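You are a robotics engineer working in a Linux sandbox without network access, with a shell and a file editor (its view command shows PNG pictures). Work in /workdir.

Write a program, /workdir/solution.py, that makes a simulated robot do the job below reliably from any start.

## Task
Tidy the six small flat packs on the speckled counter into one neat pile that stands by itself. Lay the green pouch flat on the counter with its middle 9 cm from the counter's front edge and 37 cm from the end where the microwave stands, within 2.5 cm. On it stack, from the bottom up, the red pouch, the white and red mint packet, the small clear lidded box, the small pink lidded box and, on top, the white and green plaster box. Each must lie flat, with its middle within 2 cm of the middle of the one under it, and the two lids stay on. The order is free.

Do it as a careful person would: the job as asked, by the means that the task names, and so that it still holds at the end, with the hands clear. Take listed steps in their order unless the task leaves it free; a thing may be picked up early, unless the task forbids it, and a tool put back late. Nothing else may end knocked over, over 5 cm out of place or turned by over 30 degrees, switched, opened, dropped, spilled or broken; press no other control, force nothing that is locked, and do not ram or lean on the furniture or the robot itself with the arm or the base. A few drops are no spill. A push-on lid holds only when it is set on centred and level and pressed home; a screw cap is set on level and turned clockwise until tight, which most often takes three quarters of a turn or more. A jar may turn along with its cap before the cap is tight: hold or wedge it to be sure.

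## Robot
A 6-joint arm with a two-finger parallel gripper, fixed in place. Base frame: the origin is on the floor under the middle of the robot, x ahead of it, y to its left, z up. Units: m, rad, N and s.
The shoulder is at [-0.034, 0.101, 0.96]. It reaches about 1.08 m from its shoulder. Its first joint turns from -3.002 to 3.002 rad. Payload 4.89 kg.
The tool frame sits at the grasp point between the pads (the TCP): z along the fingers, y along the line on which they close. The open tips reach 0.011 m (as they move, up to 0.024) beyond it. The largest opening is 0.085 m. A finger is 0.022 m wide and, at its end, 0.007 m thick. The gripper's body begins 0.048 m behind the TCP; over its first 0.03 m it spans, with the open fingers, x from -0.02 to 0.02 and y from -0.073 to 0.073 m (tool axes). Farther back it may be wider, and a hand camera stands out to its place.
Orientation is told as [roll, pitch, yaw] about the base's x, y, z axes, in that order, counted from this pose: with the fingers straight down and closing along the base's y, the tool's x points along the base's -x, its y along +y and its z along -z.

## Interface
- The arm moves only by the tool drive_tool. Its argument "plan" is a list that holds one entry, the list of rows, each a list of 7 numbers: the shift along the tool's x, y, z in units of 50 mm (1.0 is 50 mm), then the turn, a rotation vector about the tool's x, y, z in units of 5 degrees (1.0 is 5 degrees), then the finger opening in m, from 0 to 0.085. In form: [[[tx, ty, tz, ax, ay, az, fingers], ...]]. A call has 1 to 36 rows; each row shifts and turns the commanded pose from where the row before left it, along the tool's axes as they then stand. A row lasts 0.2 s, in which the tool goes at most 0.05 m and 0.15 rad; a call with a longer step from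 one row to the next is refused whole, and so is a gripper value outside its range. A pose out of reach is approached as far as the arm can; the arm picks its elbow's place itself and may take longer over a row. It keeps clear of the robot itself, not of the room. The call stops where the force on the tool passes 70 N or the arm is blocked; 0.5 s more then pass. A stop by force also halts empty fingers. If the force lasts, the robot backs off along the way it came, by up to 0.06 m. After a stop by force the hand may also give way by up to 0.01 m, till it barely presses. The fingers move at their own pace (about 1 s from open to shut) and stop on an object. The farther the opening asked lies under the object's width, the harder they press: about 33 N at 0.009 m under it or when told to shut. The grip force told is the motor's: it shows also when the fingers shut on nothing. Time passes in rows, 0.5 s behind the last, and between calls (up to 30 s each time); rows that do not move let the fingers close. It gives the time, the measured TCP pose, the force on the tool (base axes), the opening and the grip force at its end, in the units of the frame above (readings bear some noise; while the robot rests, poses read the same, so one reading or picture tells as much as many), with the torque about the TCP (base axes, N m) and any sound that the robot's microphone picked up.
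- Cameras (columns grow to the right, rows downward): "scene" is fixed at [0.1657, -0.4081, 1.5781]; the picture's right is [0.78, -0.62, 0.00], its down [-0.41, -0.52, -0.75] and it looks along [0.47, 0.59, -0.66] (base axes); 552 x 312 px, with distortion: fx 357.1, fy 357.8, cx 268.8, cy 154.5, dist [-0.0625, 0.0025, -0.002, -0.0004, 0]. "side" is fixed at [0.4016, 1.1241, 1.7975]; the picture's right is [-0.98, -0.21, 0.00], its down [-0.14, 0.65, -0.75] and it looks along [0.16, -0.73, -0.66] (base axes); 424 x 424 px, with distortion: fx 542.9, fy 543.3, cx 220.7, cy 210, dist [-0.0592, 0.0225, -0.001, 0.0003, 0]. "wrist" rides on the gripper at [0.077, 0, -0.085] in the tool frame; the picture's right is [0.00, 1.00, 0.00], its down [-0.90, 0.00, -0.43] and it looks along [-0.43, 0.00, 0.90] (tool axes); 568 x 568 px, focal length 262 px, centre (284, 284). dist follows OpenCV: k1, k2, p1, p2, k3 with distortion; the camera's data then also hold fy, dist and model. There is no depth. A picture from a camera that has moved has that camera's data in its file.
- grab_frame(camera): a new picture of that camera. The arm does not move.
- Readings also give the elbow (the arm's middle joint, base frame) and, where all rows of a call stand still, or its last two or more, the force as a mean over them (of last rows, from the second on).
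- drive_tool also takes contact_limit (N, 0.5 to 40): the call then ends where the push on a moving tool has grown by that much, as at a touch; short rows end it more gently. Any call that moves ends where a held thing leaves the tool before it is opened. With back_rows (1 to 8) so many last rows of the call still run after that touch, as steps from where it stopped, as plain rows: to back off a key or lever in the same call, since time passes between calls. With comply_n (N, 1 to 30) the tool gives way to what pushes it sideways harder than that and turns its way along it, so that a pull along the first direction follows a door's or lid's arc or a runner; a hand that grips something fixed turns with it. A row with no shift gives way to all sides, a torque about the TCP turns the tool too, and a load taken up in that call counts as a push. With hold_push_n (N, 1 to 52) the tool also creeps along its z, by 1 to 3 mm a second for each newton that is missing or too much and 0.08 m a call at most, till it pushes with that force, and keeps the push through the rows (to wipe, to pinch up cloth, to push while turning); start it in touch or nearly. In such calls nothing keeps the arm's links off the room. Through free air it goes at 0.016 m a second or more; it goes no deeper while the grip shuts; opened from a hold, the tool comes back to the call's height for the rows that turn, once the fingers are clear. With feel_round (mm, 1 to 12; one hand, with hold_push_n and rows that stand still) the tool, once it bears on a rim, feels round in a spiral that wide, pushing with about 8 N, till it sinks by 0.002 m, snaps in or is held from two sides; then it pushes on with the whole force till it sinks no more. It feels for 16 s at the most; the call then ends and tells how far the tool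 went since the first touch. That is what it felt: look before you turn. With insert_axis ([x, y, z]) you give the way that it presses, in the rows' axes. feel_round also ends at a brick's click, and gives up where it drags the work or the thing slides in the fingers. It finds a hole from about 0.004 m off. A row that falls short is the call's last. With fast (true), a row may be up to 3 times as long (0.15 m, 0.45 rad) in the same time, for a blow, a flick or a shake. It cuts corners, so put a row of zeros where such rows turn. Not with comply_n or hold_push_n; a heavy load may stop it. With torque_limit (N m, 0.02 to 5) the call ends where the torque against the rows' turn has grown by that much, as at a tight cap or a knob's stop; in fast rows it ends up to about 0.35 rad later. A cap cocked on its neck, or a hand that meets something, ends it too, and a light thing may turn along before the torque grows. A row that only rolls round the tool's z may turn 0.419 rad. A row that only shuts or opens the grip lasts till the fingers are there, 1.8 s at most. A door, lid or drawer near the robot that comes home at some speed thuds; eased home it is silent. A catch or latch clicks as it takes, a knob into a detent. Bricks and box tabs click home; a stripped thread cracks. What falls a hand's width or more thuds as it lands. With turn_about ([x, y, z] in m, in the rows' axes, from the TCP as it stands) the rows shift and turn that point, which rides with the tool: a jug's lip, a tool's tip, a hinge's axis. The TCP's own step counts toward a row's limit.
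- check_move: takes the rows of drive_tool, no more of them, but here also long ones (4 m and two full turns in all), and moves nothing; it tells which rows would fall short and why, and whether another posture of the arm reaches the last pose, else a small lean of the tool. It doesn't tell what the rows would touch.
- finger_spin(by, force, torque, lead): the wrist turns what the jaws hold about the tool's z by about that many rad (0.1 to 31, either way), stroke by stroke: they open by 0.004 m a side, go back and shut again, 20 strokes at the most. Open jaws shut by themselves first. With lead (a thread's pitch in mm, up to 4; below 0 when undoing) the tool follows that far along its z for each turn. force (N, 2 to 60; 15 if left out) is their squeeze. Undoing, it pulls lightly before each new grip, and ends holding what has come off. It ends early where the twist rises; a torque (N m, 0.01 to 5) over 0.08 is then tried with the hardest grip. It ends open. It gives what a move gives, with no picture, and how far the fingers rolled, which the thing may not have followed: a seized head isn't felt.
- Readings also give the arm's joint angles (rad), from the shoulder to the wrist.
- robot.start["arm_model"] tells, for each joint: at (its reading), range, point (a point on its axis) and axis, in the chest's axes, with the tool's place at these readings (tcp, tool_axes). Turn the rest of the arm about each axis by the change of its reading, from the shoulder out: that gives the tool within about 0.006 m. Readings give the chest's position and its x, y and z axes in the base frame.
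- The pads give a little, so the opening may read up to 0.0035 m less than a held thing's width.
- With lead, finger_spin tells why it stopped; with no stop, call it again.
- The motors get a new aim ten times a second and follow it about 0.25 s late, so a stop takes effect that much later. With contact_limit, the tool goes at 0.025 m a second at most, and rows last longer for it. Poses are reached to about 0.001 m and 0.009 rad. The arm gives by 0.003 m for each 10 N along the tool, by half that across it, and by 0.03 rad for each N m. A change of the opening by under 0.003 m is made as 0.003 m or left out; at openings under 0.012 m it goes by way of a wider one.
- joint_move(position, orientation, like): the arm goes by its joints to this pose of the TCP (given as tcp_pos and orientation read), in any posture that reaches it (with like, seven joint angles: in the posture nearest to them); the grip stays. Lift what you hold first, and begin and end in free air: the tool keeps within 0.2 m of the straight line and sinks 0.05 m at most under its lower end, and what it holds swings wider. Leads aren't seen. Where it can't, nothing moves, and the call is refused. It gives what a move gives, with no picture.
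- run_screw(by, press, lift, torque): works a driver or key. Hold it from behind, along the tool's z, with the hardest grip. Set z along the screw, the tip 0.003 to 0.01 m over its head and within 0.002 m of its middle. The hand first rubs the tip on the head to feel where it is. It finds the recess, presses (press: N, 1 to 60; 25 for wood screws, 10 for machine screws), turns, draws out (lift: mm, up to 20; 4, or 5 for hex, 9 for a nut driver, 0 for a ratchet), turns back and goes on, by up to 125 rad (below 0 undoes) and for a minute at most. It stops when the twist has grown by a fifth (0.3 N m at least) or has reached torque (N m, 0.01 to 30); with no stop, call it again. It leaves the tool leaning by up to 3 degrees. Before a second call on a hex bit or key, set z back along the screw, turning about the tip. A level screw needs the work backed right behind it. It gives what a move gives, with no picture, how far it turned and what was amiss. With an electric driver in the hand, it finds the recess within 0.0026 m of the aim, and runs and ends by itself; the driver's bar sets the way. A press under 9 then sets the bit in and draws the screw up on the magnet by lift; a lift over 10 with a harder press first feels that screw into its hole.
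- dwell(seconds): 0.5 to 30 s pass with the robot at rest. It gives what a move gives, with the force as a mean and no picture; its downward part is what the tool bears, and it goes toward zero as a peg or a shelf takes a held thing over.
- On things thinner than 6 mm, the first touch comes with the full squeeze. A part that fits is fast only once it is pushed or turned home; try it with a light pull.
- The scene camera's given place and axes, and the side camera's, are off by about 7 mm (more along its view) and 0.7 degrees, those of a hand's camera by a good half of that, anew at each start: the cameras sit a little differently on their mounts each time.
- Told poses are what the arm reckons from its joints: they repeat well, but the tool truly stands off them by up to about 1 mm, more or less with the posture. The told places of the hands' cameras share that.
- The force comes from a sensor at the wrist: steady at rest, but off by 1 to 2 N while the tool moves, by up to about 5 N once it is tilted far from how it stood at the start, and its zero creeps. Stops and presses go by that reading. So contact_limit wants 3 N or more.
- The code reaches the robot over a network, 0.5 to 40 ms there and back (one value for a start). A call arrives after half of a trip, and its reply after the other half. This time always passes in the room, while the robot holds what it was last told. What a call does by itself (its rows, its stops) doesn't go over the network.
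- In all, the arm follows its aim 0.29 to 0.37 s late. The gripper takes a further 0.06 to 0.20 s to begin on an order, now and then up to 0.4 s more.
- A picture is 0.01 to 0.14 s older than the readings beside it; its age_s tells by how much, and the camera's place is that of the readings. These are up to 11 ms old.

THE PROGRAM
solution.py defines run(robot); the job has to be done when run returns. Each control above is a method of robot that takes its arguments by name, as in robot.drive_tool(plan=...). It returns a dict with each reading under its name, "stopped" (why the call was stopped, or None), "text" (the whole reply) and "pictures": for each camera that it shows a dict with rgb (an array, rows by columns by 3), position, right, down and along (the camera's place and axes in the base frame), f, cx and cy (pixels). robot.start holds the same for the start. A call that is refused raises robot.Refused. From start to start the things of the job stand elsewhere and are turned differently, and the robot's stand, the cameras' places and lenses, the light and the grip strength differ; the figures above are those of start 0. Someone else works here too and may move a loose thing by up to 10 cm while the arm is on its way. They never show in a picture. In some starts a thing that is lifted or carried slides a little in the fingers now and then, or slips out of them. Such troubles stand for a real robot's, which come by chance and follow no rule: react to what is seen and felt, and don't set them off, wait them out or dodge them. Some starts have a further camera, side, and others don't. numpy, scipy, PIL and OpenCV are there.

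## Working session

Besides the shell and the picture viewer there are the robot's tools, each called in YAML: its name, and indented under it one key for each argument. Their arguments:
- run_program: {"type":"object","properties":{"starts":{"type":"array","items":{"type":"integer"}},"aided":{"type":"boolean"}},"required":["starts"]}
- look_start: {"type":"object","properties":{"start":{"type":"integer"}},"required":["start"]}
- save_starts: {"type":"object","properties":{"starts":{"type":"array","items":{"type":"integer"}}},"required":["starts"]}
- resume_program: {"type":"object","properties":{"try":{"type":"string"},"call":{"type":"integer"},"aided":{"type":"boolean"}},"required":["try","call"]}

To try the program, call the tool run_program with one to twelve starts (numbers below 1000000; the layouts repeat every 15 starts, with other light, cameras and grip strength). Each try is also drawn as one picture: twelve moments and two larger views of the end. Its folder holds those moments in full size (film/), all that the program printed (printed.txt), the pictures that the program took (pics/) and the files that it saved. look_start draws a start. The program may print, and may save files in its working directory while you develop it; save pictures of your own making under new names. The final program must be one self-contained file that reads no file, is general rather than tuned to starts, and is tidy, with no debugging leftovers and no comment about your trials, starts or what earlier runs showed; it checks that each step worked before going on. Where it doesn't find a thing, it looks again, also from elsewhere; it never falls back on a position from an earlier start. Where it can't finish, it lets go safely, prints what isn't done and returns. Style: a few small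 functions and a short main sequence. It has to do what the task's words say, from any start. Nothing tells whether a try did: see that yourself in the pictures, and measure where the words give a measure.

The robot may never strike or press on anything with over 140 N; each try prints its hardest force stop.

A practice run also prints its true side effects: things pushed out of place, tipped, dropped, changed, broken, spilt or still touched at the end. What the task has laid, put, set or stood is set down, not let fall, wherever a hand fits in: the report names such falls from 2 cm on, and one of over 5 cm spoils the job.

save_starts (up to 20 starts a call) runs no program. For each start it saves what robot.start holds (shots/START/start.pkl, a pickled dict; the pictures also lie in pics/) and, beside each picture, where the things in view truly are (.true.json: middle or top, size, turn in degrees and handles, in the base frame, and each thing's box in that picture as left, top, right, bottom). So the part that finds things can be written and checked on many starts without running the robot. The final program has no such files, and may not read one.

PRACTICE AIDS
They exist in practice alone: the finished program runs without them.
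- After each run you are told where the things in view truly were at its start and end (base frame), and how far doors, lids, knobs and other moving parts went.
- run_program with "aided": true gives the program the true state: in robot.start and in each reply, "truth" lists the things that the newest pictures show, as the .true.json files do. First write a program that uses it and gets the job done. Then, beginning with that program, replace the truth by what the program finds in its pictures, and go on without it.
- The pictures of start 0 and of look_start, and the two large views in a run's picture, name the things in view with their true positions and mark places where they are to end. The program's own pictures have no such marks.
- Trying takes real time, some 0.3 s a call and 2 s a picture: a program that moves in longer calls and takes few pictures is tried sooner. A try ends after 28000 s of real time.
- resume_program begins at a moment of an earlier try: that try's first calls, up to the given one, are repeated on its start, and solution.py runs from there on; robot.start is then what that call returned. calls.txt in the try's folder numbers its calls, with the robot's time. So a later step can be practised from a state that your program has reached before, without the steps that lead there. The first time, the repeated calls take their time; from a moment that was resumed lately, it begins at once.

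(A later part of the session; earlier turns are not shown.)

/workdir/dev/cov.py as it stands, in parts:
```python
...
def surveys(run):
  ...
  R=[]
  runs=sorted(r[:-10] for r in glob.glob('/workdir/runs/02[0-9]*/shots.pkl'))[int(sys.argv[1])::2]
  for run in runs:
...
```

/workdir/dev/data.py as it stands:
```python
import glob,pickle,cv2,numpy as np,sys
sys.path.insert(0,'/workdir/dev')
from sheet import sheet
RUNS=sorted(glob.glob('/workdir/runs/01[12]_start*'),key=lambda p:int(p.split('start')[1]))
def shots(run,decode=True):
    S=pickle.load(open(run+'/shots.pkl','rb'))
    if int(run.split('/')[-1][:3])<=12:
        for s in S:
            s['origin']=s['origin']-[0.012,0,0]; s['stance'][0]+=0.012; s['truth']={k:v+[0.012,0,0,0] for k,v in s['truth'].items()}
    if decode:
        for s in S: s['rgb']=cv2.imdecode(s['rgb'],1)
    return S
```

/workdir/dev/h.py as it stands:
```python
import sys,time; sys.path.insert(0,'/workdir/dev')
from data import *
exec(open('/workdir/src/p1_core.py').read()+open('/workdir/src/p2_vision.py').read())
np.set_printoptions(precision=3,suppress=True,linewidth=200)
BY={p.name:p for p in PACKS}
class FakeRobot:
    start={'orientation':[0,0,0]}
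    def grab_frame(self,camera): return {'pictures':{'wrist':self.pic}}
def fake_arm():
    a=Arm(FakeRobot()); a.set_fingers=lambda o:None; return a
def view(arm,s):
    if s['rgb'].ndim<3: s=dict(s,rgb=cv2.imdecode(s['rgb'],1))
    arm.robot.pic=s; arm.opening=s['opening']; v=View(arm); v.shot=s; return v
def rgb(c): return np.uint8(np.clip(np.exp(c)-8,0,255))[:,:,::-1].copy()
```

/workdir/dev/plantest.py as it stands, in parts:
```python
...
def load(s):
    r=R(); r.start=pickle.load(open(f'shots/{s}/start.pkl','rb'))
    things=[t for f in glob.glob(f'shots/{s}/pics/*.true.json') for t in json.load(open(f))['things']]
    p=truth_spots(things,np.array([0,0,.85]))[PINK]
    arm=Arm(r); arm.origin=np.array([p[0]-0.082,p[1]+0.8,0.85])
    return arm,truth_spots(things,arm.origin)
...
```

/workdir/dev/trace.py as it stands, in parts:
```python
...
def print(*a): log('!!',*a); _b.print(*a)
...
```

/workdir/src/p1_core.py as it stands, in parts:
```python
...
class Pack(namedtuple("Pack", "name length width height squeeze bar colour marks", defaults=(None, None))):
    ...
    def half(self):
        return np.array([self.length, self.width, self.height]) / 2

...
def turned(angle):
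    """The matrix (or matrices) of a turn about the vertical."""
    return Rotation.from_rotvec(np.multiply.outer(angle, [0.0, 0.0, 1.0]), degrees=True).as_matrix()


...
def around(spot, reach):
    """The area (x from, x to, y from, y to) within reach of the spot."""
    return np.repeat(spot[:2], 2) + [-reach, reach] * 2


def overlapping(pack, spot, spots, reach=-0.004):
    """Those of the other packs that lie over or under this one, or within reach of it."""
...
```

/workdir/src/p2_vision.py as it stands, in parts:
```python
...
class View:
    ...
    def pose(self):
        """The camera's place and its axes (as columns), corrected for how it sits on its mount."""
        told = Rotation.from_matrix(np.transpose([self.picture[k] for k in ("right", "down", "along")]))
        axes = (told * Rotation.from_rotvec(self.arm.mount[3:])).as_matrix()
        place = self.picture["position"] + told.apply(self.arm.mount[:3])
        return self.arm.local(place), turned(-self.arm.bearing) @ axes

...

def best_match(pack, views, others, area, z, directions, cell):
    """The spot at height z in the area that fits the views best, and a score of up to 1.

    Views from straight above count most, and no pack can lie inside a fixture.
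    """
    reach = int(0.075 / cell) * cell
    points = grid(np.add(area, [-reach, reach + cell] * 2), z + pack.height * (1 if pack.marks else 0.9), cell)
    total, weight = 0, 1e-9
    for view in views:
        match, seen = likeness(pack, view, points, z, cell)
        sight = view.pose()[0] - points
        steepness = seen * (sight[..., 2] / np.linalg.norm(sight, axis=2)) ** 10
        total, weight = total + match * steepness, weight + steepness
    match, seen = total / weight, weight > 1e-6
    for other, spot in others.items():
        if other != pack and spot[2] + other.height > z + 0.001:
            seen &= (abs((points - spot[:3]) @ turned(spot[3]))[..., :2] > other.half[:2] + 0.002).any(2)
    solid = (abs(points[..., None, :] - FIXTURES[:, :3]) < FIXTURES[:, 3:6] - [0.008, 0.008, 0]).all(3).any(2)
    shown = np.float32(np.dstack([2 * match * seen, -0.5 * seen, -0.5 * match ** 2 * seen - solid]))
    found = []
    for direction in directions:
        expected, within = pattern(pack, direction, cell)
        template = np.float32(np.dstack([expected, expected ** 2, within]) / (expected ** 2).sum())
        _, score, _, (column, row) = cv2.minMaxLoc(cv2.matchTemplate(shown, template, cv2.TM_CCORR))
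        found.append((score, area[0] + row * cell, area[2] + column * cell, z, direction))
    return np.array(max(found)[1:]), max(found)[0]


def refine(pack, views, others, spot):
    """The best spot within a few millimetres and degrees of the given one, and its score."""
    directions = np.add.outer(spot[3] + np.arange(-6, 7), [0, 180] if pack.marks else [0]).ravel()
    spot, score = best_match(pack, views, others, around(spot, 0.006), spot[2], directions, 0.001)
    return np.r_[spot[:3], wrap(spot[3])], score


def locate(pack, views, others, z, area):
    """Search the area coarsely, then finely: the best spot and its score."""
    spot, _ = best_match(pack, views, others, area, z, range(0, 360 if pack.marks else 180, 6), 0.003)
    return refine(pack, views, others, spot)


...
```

run_program:
  starts: [238,246,251,258,261,272]
  aided: true

```text
start 238: the program ran to its end; ended at 481 s after 308 calls; force stops 0; side effects: none; picture: runs/033_start238/film.png
truly, at the start (base frame, m): kelp pouch middle [0.697, 0.475, 0.853], turned 180.0 degrees; kitchen counter top [0.688, -0.65, 0.85], turned -90.0 degrees; chilli pouch middle [0.679, 0.342, 0.853], turned 180.0 degrees; mint packet middle [0.636, 0.018, 0.854], turned 90.0 degrees; food box middle [0.67, -0.12, 0.864], turned 180.0 degrees; food box middle [0.67, -0.25, 0.861], turned 180.0 degrees; food box lid middle [0.67, -0.12, 0.882], turned 180.0 degrees; plaster box middle [0.829, -0.021, 0.859], turned 180.0 degrees; food box lid middle [0.67, -0.25, 0.876], turned 180.0 degrees; microwave door middle [0.796, 0.336, 1.001], turned to 0.0 degrees (shut 0.0, open 100.0)
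truly, at the end (base frame, m): kelp pouch middle [0.677, 0.197, 0.853], turned -90.0 degrees; kitchen counter top [0.688, -0.65, 0.85], turned -90.0 degrees; chilli pouch middle [0.68, 0.18, 0.86], turned -90.0 degrees; mint packet middle [0.677, 0.163, 0.868], turned 90.0 degrees; food box middle [0.677, 0.179, 0.886], turned -179.0 degrees; food box middle [0.66, 0.18, 0.919], turned -180.0 degrees; food box lid middle [0.677, 0.179, 0.904], turned -179.0 degrees; plaster box middle [0.679, 0.18, 0.947], turned 89.0 degrees; food box lid middle [0.66, 0.18, 0.934], turned -180.0 degrees; microwave time dial middle [0.771, 0.091, 1.007], turned to -0.0 degrees (shut 0.0, open 330.0); microwave stop button middle [0.78, 0.113, 0.899], slid to -0.0 (shut 0.0, open 0.002); microwave door middle [0.796, 0.336, 1.001], turned to 0.0 degrees (shut 0.0, open 100.0); microwave start button middle [0.78, 0.069, 0.899], slid to -0.0 (shut 0.0, open 0.002); counter second drawer middle [0.795, 0.1, 0.724], slid to 0.0 (shut 0.0, open 0.37); microwave turntable middle [0.977, 0.327, 0.898], turned to 0.0 degrees (shut 0.0, open 90.0); air fryer temperature dial middle [0.866, -0.145, 1.08], turned to 0.0 degrees (shut 0.0, open 270.0)
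truly, parts that move: microwave door turns from 0 (shut) to 100 (open) degrees: 0 at the start, 0 to 0 on the way, 0 at the end; microwave time dial turns from 0 (shut) to 330 (open) degrees: -0 at the start, -0 to -0 on the way, -0 at the end; microwave stop button slides from 0 (shut) to 2 (open) mm: -0 at the start, -0 to -0 on the way, -0 at the end; microwave turntable turns from 0 (shut) to 90 (open) degrees: 0 at the start, 0 to 0 on the way, 0 at the end; counter first drawer slides from 0 (shut) to 370 (open) mm: 0 at the start, 0 to 0 on the way, 0 at the end; microwave start button slides from 0 (shut) to 2 (open) mm: -0 at the start, -0 to -0 on the way, -0 at the end; kimchi fridge dial turns from 0 (shut) to 90 (open) degrees: 0 at the start, 0 to 0 on the way, 0 at the end; counter second drawer slides from 0 (shut) to 370 (open) mm: 0 at the start, 0 to 0 on the way, 0 at the end
The pile is complete.

start 246: the program ran to its end; ended at 477 s after 314 calls; force stops 0; side effects: none; picture: runs/033_start246/film.png
truly, at the start (base frame, m): kelp pouch middle [0.634, 0.545, 0.853], turned -180.0 degrees; kitchen counter top [0.638, -0.6, 0.85], turned -90.0 degrees; chilli pouch middle [0.647, 0.361, 0.853], turned -180.0 degrees; mint packet middle [0.622, 0.122, 0.854], turned 90.0 degrees; food box middle [0.62, -0.07, 0.864], turned -180.0 degrees; food box middle [0.62, -0.2, 0.861], turned -180.0 degrees; food box lid middle [0.62, -0.07, 0.882], turned -180.0 degrees; plaster box middle [0.779, -0.116, 0.859], turned 62.0 degrees; food box lid middle [0.62, -0.2, 0.876], turned -180.0 degrees; microwave time dial middle [0.721, 0.142, 1.007], turned to -0.0 degrees (shut 0.0, open 330.0); microwave start button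 middle [0.73, 0.12, 0.899], slid to -0.0 (shut 0.0, open 0.002); microwave stop button middle [0.73, 0.164, 0.899], slid to -0.0 (shut 0.0, open 0.002); microwave door middle [0.746, 0.386, 1.001], turned to 0.0 degrees (shut 0.0, open 100.0); air fryer temperature dial middle [0.816, -0.095, 1.08], turned to 0.0 degrees (shut 0.0, open 270.0)
truly, at the end (base frame, m): kelp pouch middle [0.63, 0.23, 0.853], turned -90.0 degrees; kitchen counter top [0.638, -0.6, 0.85], turned -90.0 degrees; chilli pouch middle [0.631, 0.248, 0.86], turned -90.0 degrees; mint packet middle [0.628, 0.231, 0.868], turned 89.0 degrees; food box middle [0.63, 0.214, 0.886], turned 180.0 degrees; food box middle [0.629, 0.23, 0.919], turned 180.0 degrees; food box lid middle [0.63, 0.214, 0.904], turned 180.0 degrees; plaster box middle [0.63, 0.231, 0.947], turned 89.0 degrees; food box lid middle [0.629, 0.23, 0.934], turned 180.0 degrees; microwave time dial middle [0.721, 0.142, 1.007], turned to -0.0 degrees (shut 0.0, open 330.0); microwave stop button middle [0.73, 0.164, 0.899], slid to -0.0 (shut 0.0, open 0.002); microwave door middle [0.746, 0.386, 1.001], turned to 0.0 degrees (shut 0.0, open 100.0); microwave start button middle [0.73, 0.12, 0.899], slid to -0.0 (shut 0.0, open 0.002); counter second drawer middle [0.745, 0.15, 0.724], slid to 0.0 (shut 0.0, open 0.37); microwave turntable middle [0.926, 0.378, 0.898], turned to 0.0 degrees (shut 0.0, open 90.0); air fryer temperature dial middle [0.816, -0.095, 1.08], turned to 0.0 degrees (shut 0.0, open 270.0)
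truly, parts that move: microwave time dial turns from 0 (shut) to 330 (open) degrees: -0 at the start, -0 to -0 on the way, -0 at the end; microwave start button slides from 0 (shut) to 2 (open) mm: -0 at the start, -0 to -0 on the way, -0 at the end; microwave stop button slides from 0 (shut) to 2 (open) mm: -0 at the start, -0 to -0 on the way, -0 at the end; microwave door turns from 0 (shut) to 100 (open) degrees: 0 at the start, 0 to 0 on the way, 0 at the end; air fryer temperature dial turns from 0 (shut) to 270 (open) degrees: 0 at the start, 0 to 0 on the way, 0 at the end; air fryer timer dial turns from 0 (shut) to 270 (open) degrees: 0 at the start, 0 to 0 on the way, 0 at the end; air fryer basket slides from 0 (shut) to 195 (open) mm: 0 at the start, 0 to 0 on the way, 0 at the end; microwave turntable turns from 0 (shut) to 90 (open) degrees: 0 at the start, 0 to 0 on the way, 0 at the end
The pile is complete.

start 251: the program ran to its end; ended at 427 s after 283 calls; force stops 0; side effects: none; picture: runs/033_start251/film.png
truly, at the start (base frame, m): kelp pouch middle [0.662, 0.553, 0.853], turned -180.0 degrees; kitchen counter top [0.688, -0.6, 0.85], turned -90.0 degrees; chilli pouch middle [0.646, 0.417, 0.853], turned -180.0 degrees; mint packet middle [0.645, 0.099, 0.854], turned 90.0 degrees; food box middle [0.67, -0.07, 0.864], turned -180.0 degrees; food box middle [0.67, -0.2, 0.861], turned -180.0 degrees; food box lid middle [0.67, -0.07, 0.882], turned -180.0 degrees; plaster box middle [0.805, 0.024, 0.859], turned -74.0 degrees; food box lid middle [0.67, -0.2, 0.876], turned -180.0 degrees; air fryer temperature dial middle [0.866, -0.095, 1.08], turned to 0.0 degrees (shut 0.0, open 270.0); air fryer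 timer dial middle [0.866, -0.185, 1.08], turned to 0.0 degrees (shut 0.0, open 270.0); microwave time dial middle [0.771, 0.142, 1.007], turned to -0.0 degrees (shut 0.0, open 330.0); toaster cancel button middle [0.653, -0.355, 0.888], slid to -0.0 (shut 0.0, open 0.002); microwave start button middle [0.78, 0.12, 0.899], slid to -0.0 (shut 0.0, open 0.002); toaster lever middle [0.759, -0.385, 0.976], slid to -0.0 (shut 0.0, open 0.076); microwave stop button middle [0.78, 0.164, 0.899], slid to -0.0 (shut 0.0, open 0.002)
truly, at the end (base frame, m): kelp pouch middle [0.678, 0.213, 0.853], turned -90.0 degrees; kitchen counter top [0.688, -0.6, 0.85], turned -90.0 degrees; chilli pouch middle [0.68, 0.231, 0.86], turned -90.0 degrees; mint packet middle [0.661, 0.23, 0.868], turned 89.0 degrees; food box middle [0.677, 0.231, 0.886], turned -179.0 degrees; food box middle [0.686, 0.246, 0.919], turned 180.0 degrees; food box lid middle [0.677, 0.231, 0.904], turned -179.0 degrees; plaster box middle [0.678, 0.23, 0.947], turned -91.0 degrees; food box lid middle [0.686, 0.246, 0.934], turned 180.0 degrees; microwave time dial middle [0.771, 0.142, 1.007], turned to -0.0 degrees (shut 0.0, open 330.0); microwave stop button middle [0.78, 0.164, 0.899], slid to -0.0 (shut 0.0, open 0.002); microwave door middle [0.796, 0.386, 1.001], turned to 0.0 degrees (shut 0.0, open 100.0); microwave start button middle [0.78, 0.12, 0.899], slid to -0.0 (shut 0.0, open 0.002); counter second drawer middle [0.795, 0.15, 0.724], slid to 0.0 (shut 0.0, open 0.37); microwave turntable middle [0.976, 0.378, 0.898], turned to 0.0 degrees (shut 0.0, open 90.0); air fryer temperature dial middle [0.866, -0.095, 1.08], turned to 0.0 degrees (shut 0.0, open 270.0)
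truly, parts that move: air fryer temperature dial turns from 0 (shut) to 270 (open) degrees: 0 at the start, 0 to 0 on the way, 0 at the end; air fryer timer dial turns from 0 (shut) to 270 (open) degrees: 0 at the start, 0 to 0 on the way, 0 at the end; microwave time dial turns from 0 (shut) to 330 (open) degrees: -0 at the start, -0 to -0 on the way, -0 at the end; toaster cancel button slides from 0 (shut) to 2 (open) mm: -0 at the start, -0 to -0 on the way, -0 at the end; microwave start button slides from 0 (shut) to 2 (open) mm: -0 at the start, -0 to -0 on the way, -0 at the end; toaster lever slides from 0 (shut) to 76 (open) mm: -0 at the start, -0 to -0 on the way, -0 at the end; microwave stop button slides from 0 (shut) to 2 (open) mm: -0 at the start, -0 to -0 on the way, -0 at the end; air fryer basket slides from 0 (shut) to 195 (open) mm: 0 at the start, 0 to 0 on the way, 0 at the end
The pile is complete.

start 258: the program ran to its end; ended at 649 s after 386 calls; force stops 0; side effects: none; picture: runs/033_start258/film.png
truly, at the start (base frame, m): kelp pouch middle [0.659, 0.459, 0.853], turned -180.0 degrees; kitchen counter top [0.638, -0.65, 0.85], turned -90.0 degrees; chilli pouch middle [0.636, 0.323, 0.853], turned -180.0 degrees; mint packet middle [0.597, -0.025, 0.854], turned 90.0 degrees; food box middle [0.62, -0.12, 0.864], turned -180.0 degrees; food box middle [0.62, -0.25, 0.861], turned -180.0 degrees; food box lid middle [0.62, -0.12, 0.882], turned -180.0 degrees; plaster box middle [0.742, -0.1, 0.859], turned 35.0 degrees; food box lid middle [0.62, -0.25, 0.876], turned -180.0 degrees; microwave time dial middle [0.721, 0.092, 1.007], turned to -0.0 degrees (shut 0.0, open 330.0); microwave start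 button middle [0.73, 0.07, 0.899], slid to -0.0 (shut 0.0, open 0.002); microwave stop button middle [0.73, 0.114, 0.899], slid to -0.0 (shut 0.0, open 0.002); microwave door middle [0.746, 0.336, 1.001], turned to 0.0 degrees (shut 0.0, open 100.0); air fryer temperature dial middle [0.816, -0.145, 1.08], turned to 0.0 degrees (shut 0.0, open 270.0); air fryer timer dial middle [0.816, -0.235, 1.08], turned to 0.0 degrees (shut 0.0, open 270.0)
truly, at the end (base frame, m): kelp pouch middle [0.63, 0.181, 0.853], turned -90.0 degrees; chilli pouch middle [0.631, 0.164, 0.86], turned -90.0 degrees; mint packet middle [0.628, 0.182, 0.868], turned 90.0 degrees; food box middle [0.611, 0.182, 0.886], turned 180.0 degrees; food box middle [0.627, 0.182, 0.919], turned -180.0 degrees; food box lid middle [0.611, 0.182, 0.904], turned 180.0 degrees; plaster box middle [0.63, 0.182, 0.947], turned 90.0 degrees; food box lid middle [0.627, 0.182, 0.934], turned -180.0 degrees; microwave time dial middle [0.721, 0.092, 1.007], turned to -0.0 degrees (shut 0.0, open 330.0); microwave stop button middle [0.73, 0.114, 0.899], slid to -0.0 (shut 0.0, open 0.002); microwave door middle [0.746, 0.336, 1.001], turned to 0.0 degrees (shut 0.0, open 100.0); microwave start button middle [0.73, 0.07, 0.899], slid to -0.0 (shut 0.0, open 0.002); counter second drawer middle [0.745, 0.1, 0.724], slid to 0.0 (shut 0.0, open 0.37); microwave turntable middle [0.926, 0.328, 0.898], turned to 0.0 degrees (shut 0.0, open 90.0); air fryer temperature dial middle [0.816, -0.145, 1.08], turned to 0.0 degrees (shut 0.0, open 270.0); counter first drawer middle [0.745, 0.4, 0.724], slid to 0.0 (shut 0.0, open 0.37)
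truly, parts that move: microwave time dial turns from 0 (shut) to 330 (open) degrees: -0 at the start, -0 to -0 on the way, -0 at the end; microwave start button slides from 0 (shut) to 2 (open) mm: -0 at the start, -0 to -0 on the way, -0 at the end; microwave stop button slides from 0 (shut) to 2 (open) mm: -0 at the start, -0 to -0 on the way, -0 at the end; microwave door turns from 0 (shut) to 100 (open) degrees: 0 at the start, 0 to 0 on the way, 0 at the end; air fryer temperature dial turns from 0 (shut) to 270 (open) degrees: 0 at the start, 0 to 0 on the way, 0 at the end; air fryer timer dial turns from 0 (shut) to 270 (open) degrees: 0 at the start, 0 to 0 on the way, 0 at the end; air fryer basket slides from 0 (shut) to 195 (open) mm: 0 at the start, 0 to 0 on the way, 0 at the end; microwave turntable turns from 0 (shut) to 90 (open) degrees: 0 at the start, 0 to 0 on the way, 0 at the end
Looking again: the red pouch is no longer where it was
The pile is complete.

start 261: the program ran to its end; ended at 489 s after 311 calls; force stops 0; side effects: none; picture: runs/033_start261/film.png
truly, at the start (base frame, m): kelp pouch middle [0.634, 0.545, 0.853], turned 180.0 degrees; kitchen counter top [0.638, -0.6, 0.85], turned -90.0 degrees; chilli pouch middle [0.647, 0.361, 0.853], turned 180.0 degrees; mint packet middle [0.622, 0.122, 0.854], turned 90.0 degrees; food box middle [0.62, -0.07, 0.864], turned 180.0 degrees; food box middle [0.62, -0.2, 0.861], turned 180.0 degrees; food box lid middle [0.62, -0.07, 0.882], turned 180.0 degrees; plaster box middle [0.779, -0.116, 0.859], turned 62.0 degrees; food box lid middle [0.62, -0.2, 0.876], turned 180.0 degrees; microwave time dial middle [0.721, 0.141, 1.007], turned to -0.0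 degrees (shut 0.0, open 330.0); air fryer temperature dial middle [0.816, -0.095, 1.08], turned to 0.0 degrees (shut 0.0, open 270.0); microwave start button middle [0.73, 0.119, 0.899], slid to -0.0 (shut 0.0, open 0.002); microwave stop button middle [0.73, 0.163, 0.899], slid to -0.0 (shut 0.0, open 0.002); air fryer timer dial middle [0.816, -0.185, 1.08], turned to 0.0 degrees (shut 0.0, open 270.0); air fryer basket middle [0.885, -0.14, 0.938], slid to 0.0 (shut 0.0, open 0.195); microwave door middle [0.746, 0.386, 1.001], turned to 0.0 degrees (shut 0.0, open 100.0)
truly, at the end (base frame, m): kelp pouch middle [0.612, 0.232, 0.853], turned -90.0 degrees; kitchen counter top [0.638, -0.6, 0.85], turned -90.0 degrees; chilli pouch middle [0.629, 0.232, 0.86], turned -90.0 degrees; mint packet middle [0.637, 0.247, 0.868], turned 89.0 degrees; food box middle [0.628, 0.232, 0.886], turned -179.0 degrees; food box middle [0.616, 0.22, 0.919], turned 180.0 degrees; food box lid middle [0.628, 0.232, 0.904], turned -179.0 degrees; plaster box middle [0.629, 0.232, 0.947], turned 90.0 degrees; food box lid middle [0.616, 0.22, 0.934], turned 180.0 degrees; microwave time dial middle [0.721, 0.141, 1.007], turned to -0.0 degrees (shut 0.0, open 330.0); microwave stop button middle [0.73, 0.163, 0.899], slid to -0.0 (shut 0.0, open 0.002); microwave door middle [0.746, 0.386, 1.001], turned to 0.0 degrees (shut 0.0, open 100.0); microwave start button middle [0.73, 0.119, 0.899], slid to -0.0 (shut 0.0, open 0.002); counter second drawer middle [0.745, 0.15, 0.724], slid to 0.0 (shut 0.0, open 0.37); microwave turntable middle [0.927, 0.377, 0.898], turned to 0.0 degrees (shut 0.0, open 90.0); air fryer temperature dial middle [0.816, -0.095, 1.08], turned to 0.0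 degrees (shut 0.0, open 270.0)
truly, parts that move: microwave time dial turns from 0 (shut) to 330 (open) degrees: -0 at the start, -0 to -0 on the way, -0 at the end; air fryer temperature dial turns from 0 (shut) to 270 (open) degrees: 0 at the start, 0 to 0 on the way, 0 at the end; microwave start button slides from 0 (shut) to 2 (open) mm: -0 at the start, -0 to -0 on the way, -0 at the end; microwave stop button slides from 0 (shut) to 2 (open) mm: -0 at the start, -0 to -0 on the way, -0 at the end; air fryer timer dial turns from 0 (shut) to 270 (open) degrees: 0 at the start, 0 to 0 on the way, 0 at the end; air fryer basket slides from 0 (shut) to 195 (open) mm: 0 at the start, 0 to 0 on the way, 0 at the end; microwave door turns from 0 (shut) to 100 (open) degrees: 0 at the start, 0 to 0 on the way, 0 at the end; toaster lever slides from 0 (shut) to 76 (open) mm: -0 at the start, -0 to -0 on the way, -0 at the end
The pile is complete.

start 272: the program ran to its end; ended at 518 s after 321 calls; force stops 0; side effects: none; picture: runs/033_start272/film.png
truly, at the start (base frame, m): kelp pouch middle [0.596, 0.494, 0.853], turned 180.0 degrees; chilli pouch middle [0.602, 0.359, 0.853], turned 180.0 degrees; mint packet middle [0.642, 0.014, 0.854], turned 90.0 degrees; food box middle [0.62, -0.07, 0.864], turned 180.0 degrees; food box middle [0.62, -0.2, 0.861], turned 180.0 degrees; food box lid middle [0.62, -0.07, 0.882], turned 180.0 degrees; plaster box middle [0.671, 0.131, 0.859], turned 93.0 degrees; food box lid middle [0.62, -0.2, 0.876], turned 180.0 degrees; microwave door middle [0.746, 0.386, 1.001], turned to 0.0 degrees (shut 0.0, open 100.0); microwave time dial middle [0.721, 0.141, 1.007], turned to -0.0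 degrees (shut 0.0, open 330.0); microwave stop button middle [0.73, 0.163, 0.899], slid to -0.0 (shut 0.0, open 0.002); microwave start button middle [0.73, 0.119, 0.899], slid to -0.0 (shut 0.0, open 0.002)
truly, at the end (base frame, m): kelp pouch middle [0.628, 0.225, 0.853], turned -90.0 degrees; chilli pouch middle [0.613, 0.23, 0.86], turned -90.0 degrees; mint packet middle [0.628, 0.229, 0.868], turned 90.0 degrees; food box middle [0.636, 0.244, 0.886], turned -179.0 degrees; food box middle [0.628, 0.229, 0.919], turned -180.0 degrees; food box lid middle [0.636, 0.244, 0.904], turned -179.0 degrees; plaster box middle [0.63, 0.229, 0.947], turned 90.0 degrees; food box lid middle [0.628, 0.229, 0.934], turned -180.0 degrees; microwave time dial middle [0.721, 0.141, 1.007], turned to -0.0 degrees (shut 0.0, open 330.0); microwave stop button middle [0.73, 0.163, 0.899], slid to -0.0 (shut 0.0, open 0.002); microwave door middle [0.746, 0.386, 1.001], turned to 0.0 degrees (shut 0.0, open 100.0); microwave start button middle [0.73, 0.119, 0.899], slid to -0.0 (shut 0.0, open 0.002); counter second drawer middle [0.745, 0.15, 0.724], slid to 0.0 (shut 0.0, open 0.37); microwave turntable middle [0.927, 0.377, 0.898], turned to 0.0 degrees (shut 0.0, open 90.0); air fryer temperature dial middle [0.816, -0.095, 1.08], turned to 0.0 degrees (shut 0.0, open 270.0); counter first drawer middle [0.745, 0.45, 0.724], slid to 0.0 (shut 0.0, open 0.37)
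truly, parts that move: microwave door turns from 0 (shut) to 100 (open) degrees: 0 at the start, 0 to 0 on the way, 0 at the end; microwave time dial turns from 0 (shut) to 330 (open) degrees: -0 at the start, -0 to -0 on the way, -0 at the end; microwave stop button slides from 0 (shut) to 2 (open) mm: -0 at the start, -0 to -0 on the way, -0 at the end; microwave start button slides from 0 (shut) to 2 (open) mm: -0 at the start, -0 to -0 on the way, -0 at the end; microwave turntable turns from 0 (shut) to 90 (open) degrees: 0 at the start, 0 to 0 on the way, 0 at the end; counter first drawer slides from 0 (shut) to 370 (open) mm: 0 at the start, 0 to 0 on the way, 0 at the end; kimchi fridge dial turns from 0 (shut) to 90 (open) degrees: 0 at the start, 0 to 0 on the way, 0 at the end; counter second drawer slides from 0 (shut) to 370 (open) mm: 0 at the start, 0 to 0 on the way, 0 at the end
The pile is complete.
```

```bash
cd /workdir/dev; cat > cov2.py <<'E'
from cov import *
import h
src=open('/workdir/src/p2_vision.py').read(); src=src[src.index('def best_match'):src.index('def refine')]
new=src.replace('''        sight = view.pose()[0] - points
''','''        sight = view.pose()[0] - points
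        for other, spot in others.items():
            if other != pack and spot[2] + other.height > z + 0.001:
                lift = max(spot[2] + other.height - points[0, 0, 2], 0)
                for share in (0.5, 1):
                    seen &= (abs((points + sight * share * lift / sight[..., 2:] - spot[:3]) @ turned(spot[3]))[..., :2] > other.half[:2] + 0.002).any(2)
''')
R=[]
runs=sorted(r[:-10] for r in glob.glob('/workdir/runs/02[0-9]*/shots.pkl')+glob.glob('/workdir/runs/033*/shots.pkl'))[int(sys.argv[1])::2]
for run in runs:
    for t,views,known,truth in surveys(run):
        order=list(known)
        for i,pack in enumerate(order):
            above={p:(np.r_[truth[p.name][:2],known[p][2],truth[p.name][3]] if p.name in truth else known[p]) for p in order[i+1:]}
            above=overlapping(pack,known[pack],above)
            if len(above)!=1 or pack.name not in truth: continue
            spot=known[pack] if '033' not in run else pack.goal
            out=[]
            for code in (src,new):
                exec(code,vars(h))
                moved,score=locate(pack,views,above,spot[2],around(spot,0.04))
                here,s0=refine(pack,views,above,spot)
                out+=[score,score-s0,np.linalg.norm(moved[:2]-truth[pack.name][:2])*1000]
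            R.append((run.split('/')[-1],t,pack.name,(truth[pack.name][:2]-spot[:2])*1000,np.array(out)))
pickle.dump(R,open(f'/workdir/v/covb{sys.argv[1]}.pkl','wb'))
E
(timeout 570 python cov2.py 0 > ../v/c0.txt 2>&1 &) ; timeout 570 python cov2.py 1 2>&1 | tail -3; sleep 20; cat ../v/c0.txt | tail -3; cat > cov3.py <<'E'
import pickle,numpy as np
np.set_printoptions(precision=3,suppress=True,linewidth=200)
R=sum((pickle.load(open(f'../v/covb{i}.pkl','rb')) for i in (0,1)),[])
for n in ('green pouch','red pouch','mint packet','clear box','pink box'):
    A=np.array([r[4] for r in R if r[2]==n and np.linalg.norm(r[3])<8]); print(n,len(A),'null gain plain',np.percentile(A[:,1],[50,90,100]),'parallax',np.percentile(A[:,4],[50,90,100]))
    seen=set()
    for r in R:
        if r[2]==n and np.linalg.norm(r[3])>=8 and r[0] not in seen: seen.add(r[0]); print('    ',r[0],r[3].round(),r[4])
E
python cov3.py
```

```text
green pouch 26 null gain plain [0. 0. 0.] parallax [-0.  0.  0.]
     033_start238 [-1. 17.] [0.156 0.142 2.521 0.17  0.145 2.521]
     033_start251 [ -1. -18.] [0.157 0.157 2.198 0.168 0.165 2.198]
     033_start261 [-18.   0.] [0.138 0.132 1.508 0.139 0.13  3.564]
red pouch 21 null gain plain [0. 0. 0.] parallax [-0.  0.  0.]
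     033_start246 [ 1. 18.] [0.276 0.184 2.341 0.294 0.181 1.372]
     033_start258 [  2. -19.] [0.244 0.174 1.001 0.262 0.171 0.328]
     033_start272 [-16.   1.] [0.22  0.116 1.089 0.225 0.115 1.089]
mint packet 21 null gain plain [0.009 0.164 0.385] parallax [0.105 0.228 0.379]
     033_start238 [ -1. -17.] [ 0.097  0.019  0.306  0.19   0.113 24.652]
     033_start251 [-18.  -1.] [0.636 0.429 2.277 0.636 0.429 2.277]
     033_start261 [ 8. 15.] [ 0.271  0.06  18.427  0.271  0.06  18.427]
clear box 42 null gain plain [0.035 0.092 0.149] parallax [0.038 0.064 0.125]
     033_start246 [  1. -16.] [ 0.059  0.065 54.38   0.159  0.096 29.701]
     033_start258 [-18.  -1.] [ 0.128  0.11  16.905  0.146  0.094 11.284]
     033_start272 [ 7. 15.] [ 0.139  0.137 33.351  0.162  0.106 33.479]
pink box 21 null gain plain [0.016 0.024 0.029] parallax [0.013 0.022 0.028]
     033_start238 [-18.  -0.] [0.296 0.196 2.823 0.339 0.193 2.33 ]
     033_start251 [ 7. 15.] [0.213 0.14  6.267 0.27  0.161 2.276]
     033_start261 [-13. -12.] [0.378 0.244 3.738 0.389 0.249 3.738]
```

```bash
cd /workdir && ls && ls dev src && cat dev/build.sh && wc -l src/*
```

```text
dev
dump.py
pics
runs
shots
solution.py
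src
start0
v
dev:
build.sh
c0.npy
cal0.py
cov.py
cov2.py
cov3.py
data.py
drop.py
e1.py
e2.py
e3.py
fk.py
good1.py
good2.py
good3.py
h.py
hand.py
lib0.py
m1.py
m2.py
mc.py
mkdrop.py
mounts.pkl
offs.py
ov.py
ov2.py
pl.pkl
plantest.py
probe.py
rounds.py
sheet.py
src_good2
stats.py
t1.py
t10.py
t11.py
t12.py
t13.py
t14.py
t15.py
t16.py
t17.py
t18.py
t19.py
t2.py
t20.py
t21.py
t22.py
t23.py
t24.py
t25.py
t26.py
t27.py
t28.py
t29.py
t3.py
t30.py
t31.py
t32.py
t33.py
t34.py
t35.py
t36.py
t4.py
t5.py
t6.py
t7.py
t8.py
t9.py
trace.py

src:
p1_core.py
p2_vision.py
p3_plan.py
p4_main.py
#!/bin/bash
cd /workdir; cat src/p1_core.py src/p2_vision.py src/p3_plan.py src/p4_main.py "$@" > solution.py; python -c "compile(open('solution.py').read(),'s','exec')"; wc -l solution.py
  299 src/p1_core.py
  266 src/p2_vision.py
  159 src/p3_plan.py
  208 src/p4_main.py
  932 total
```

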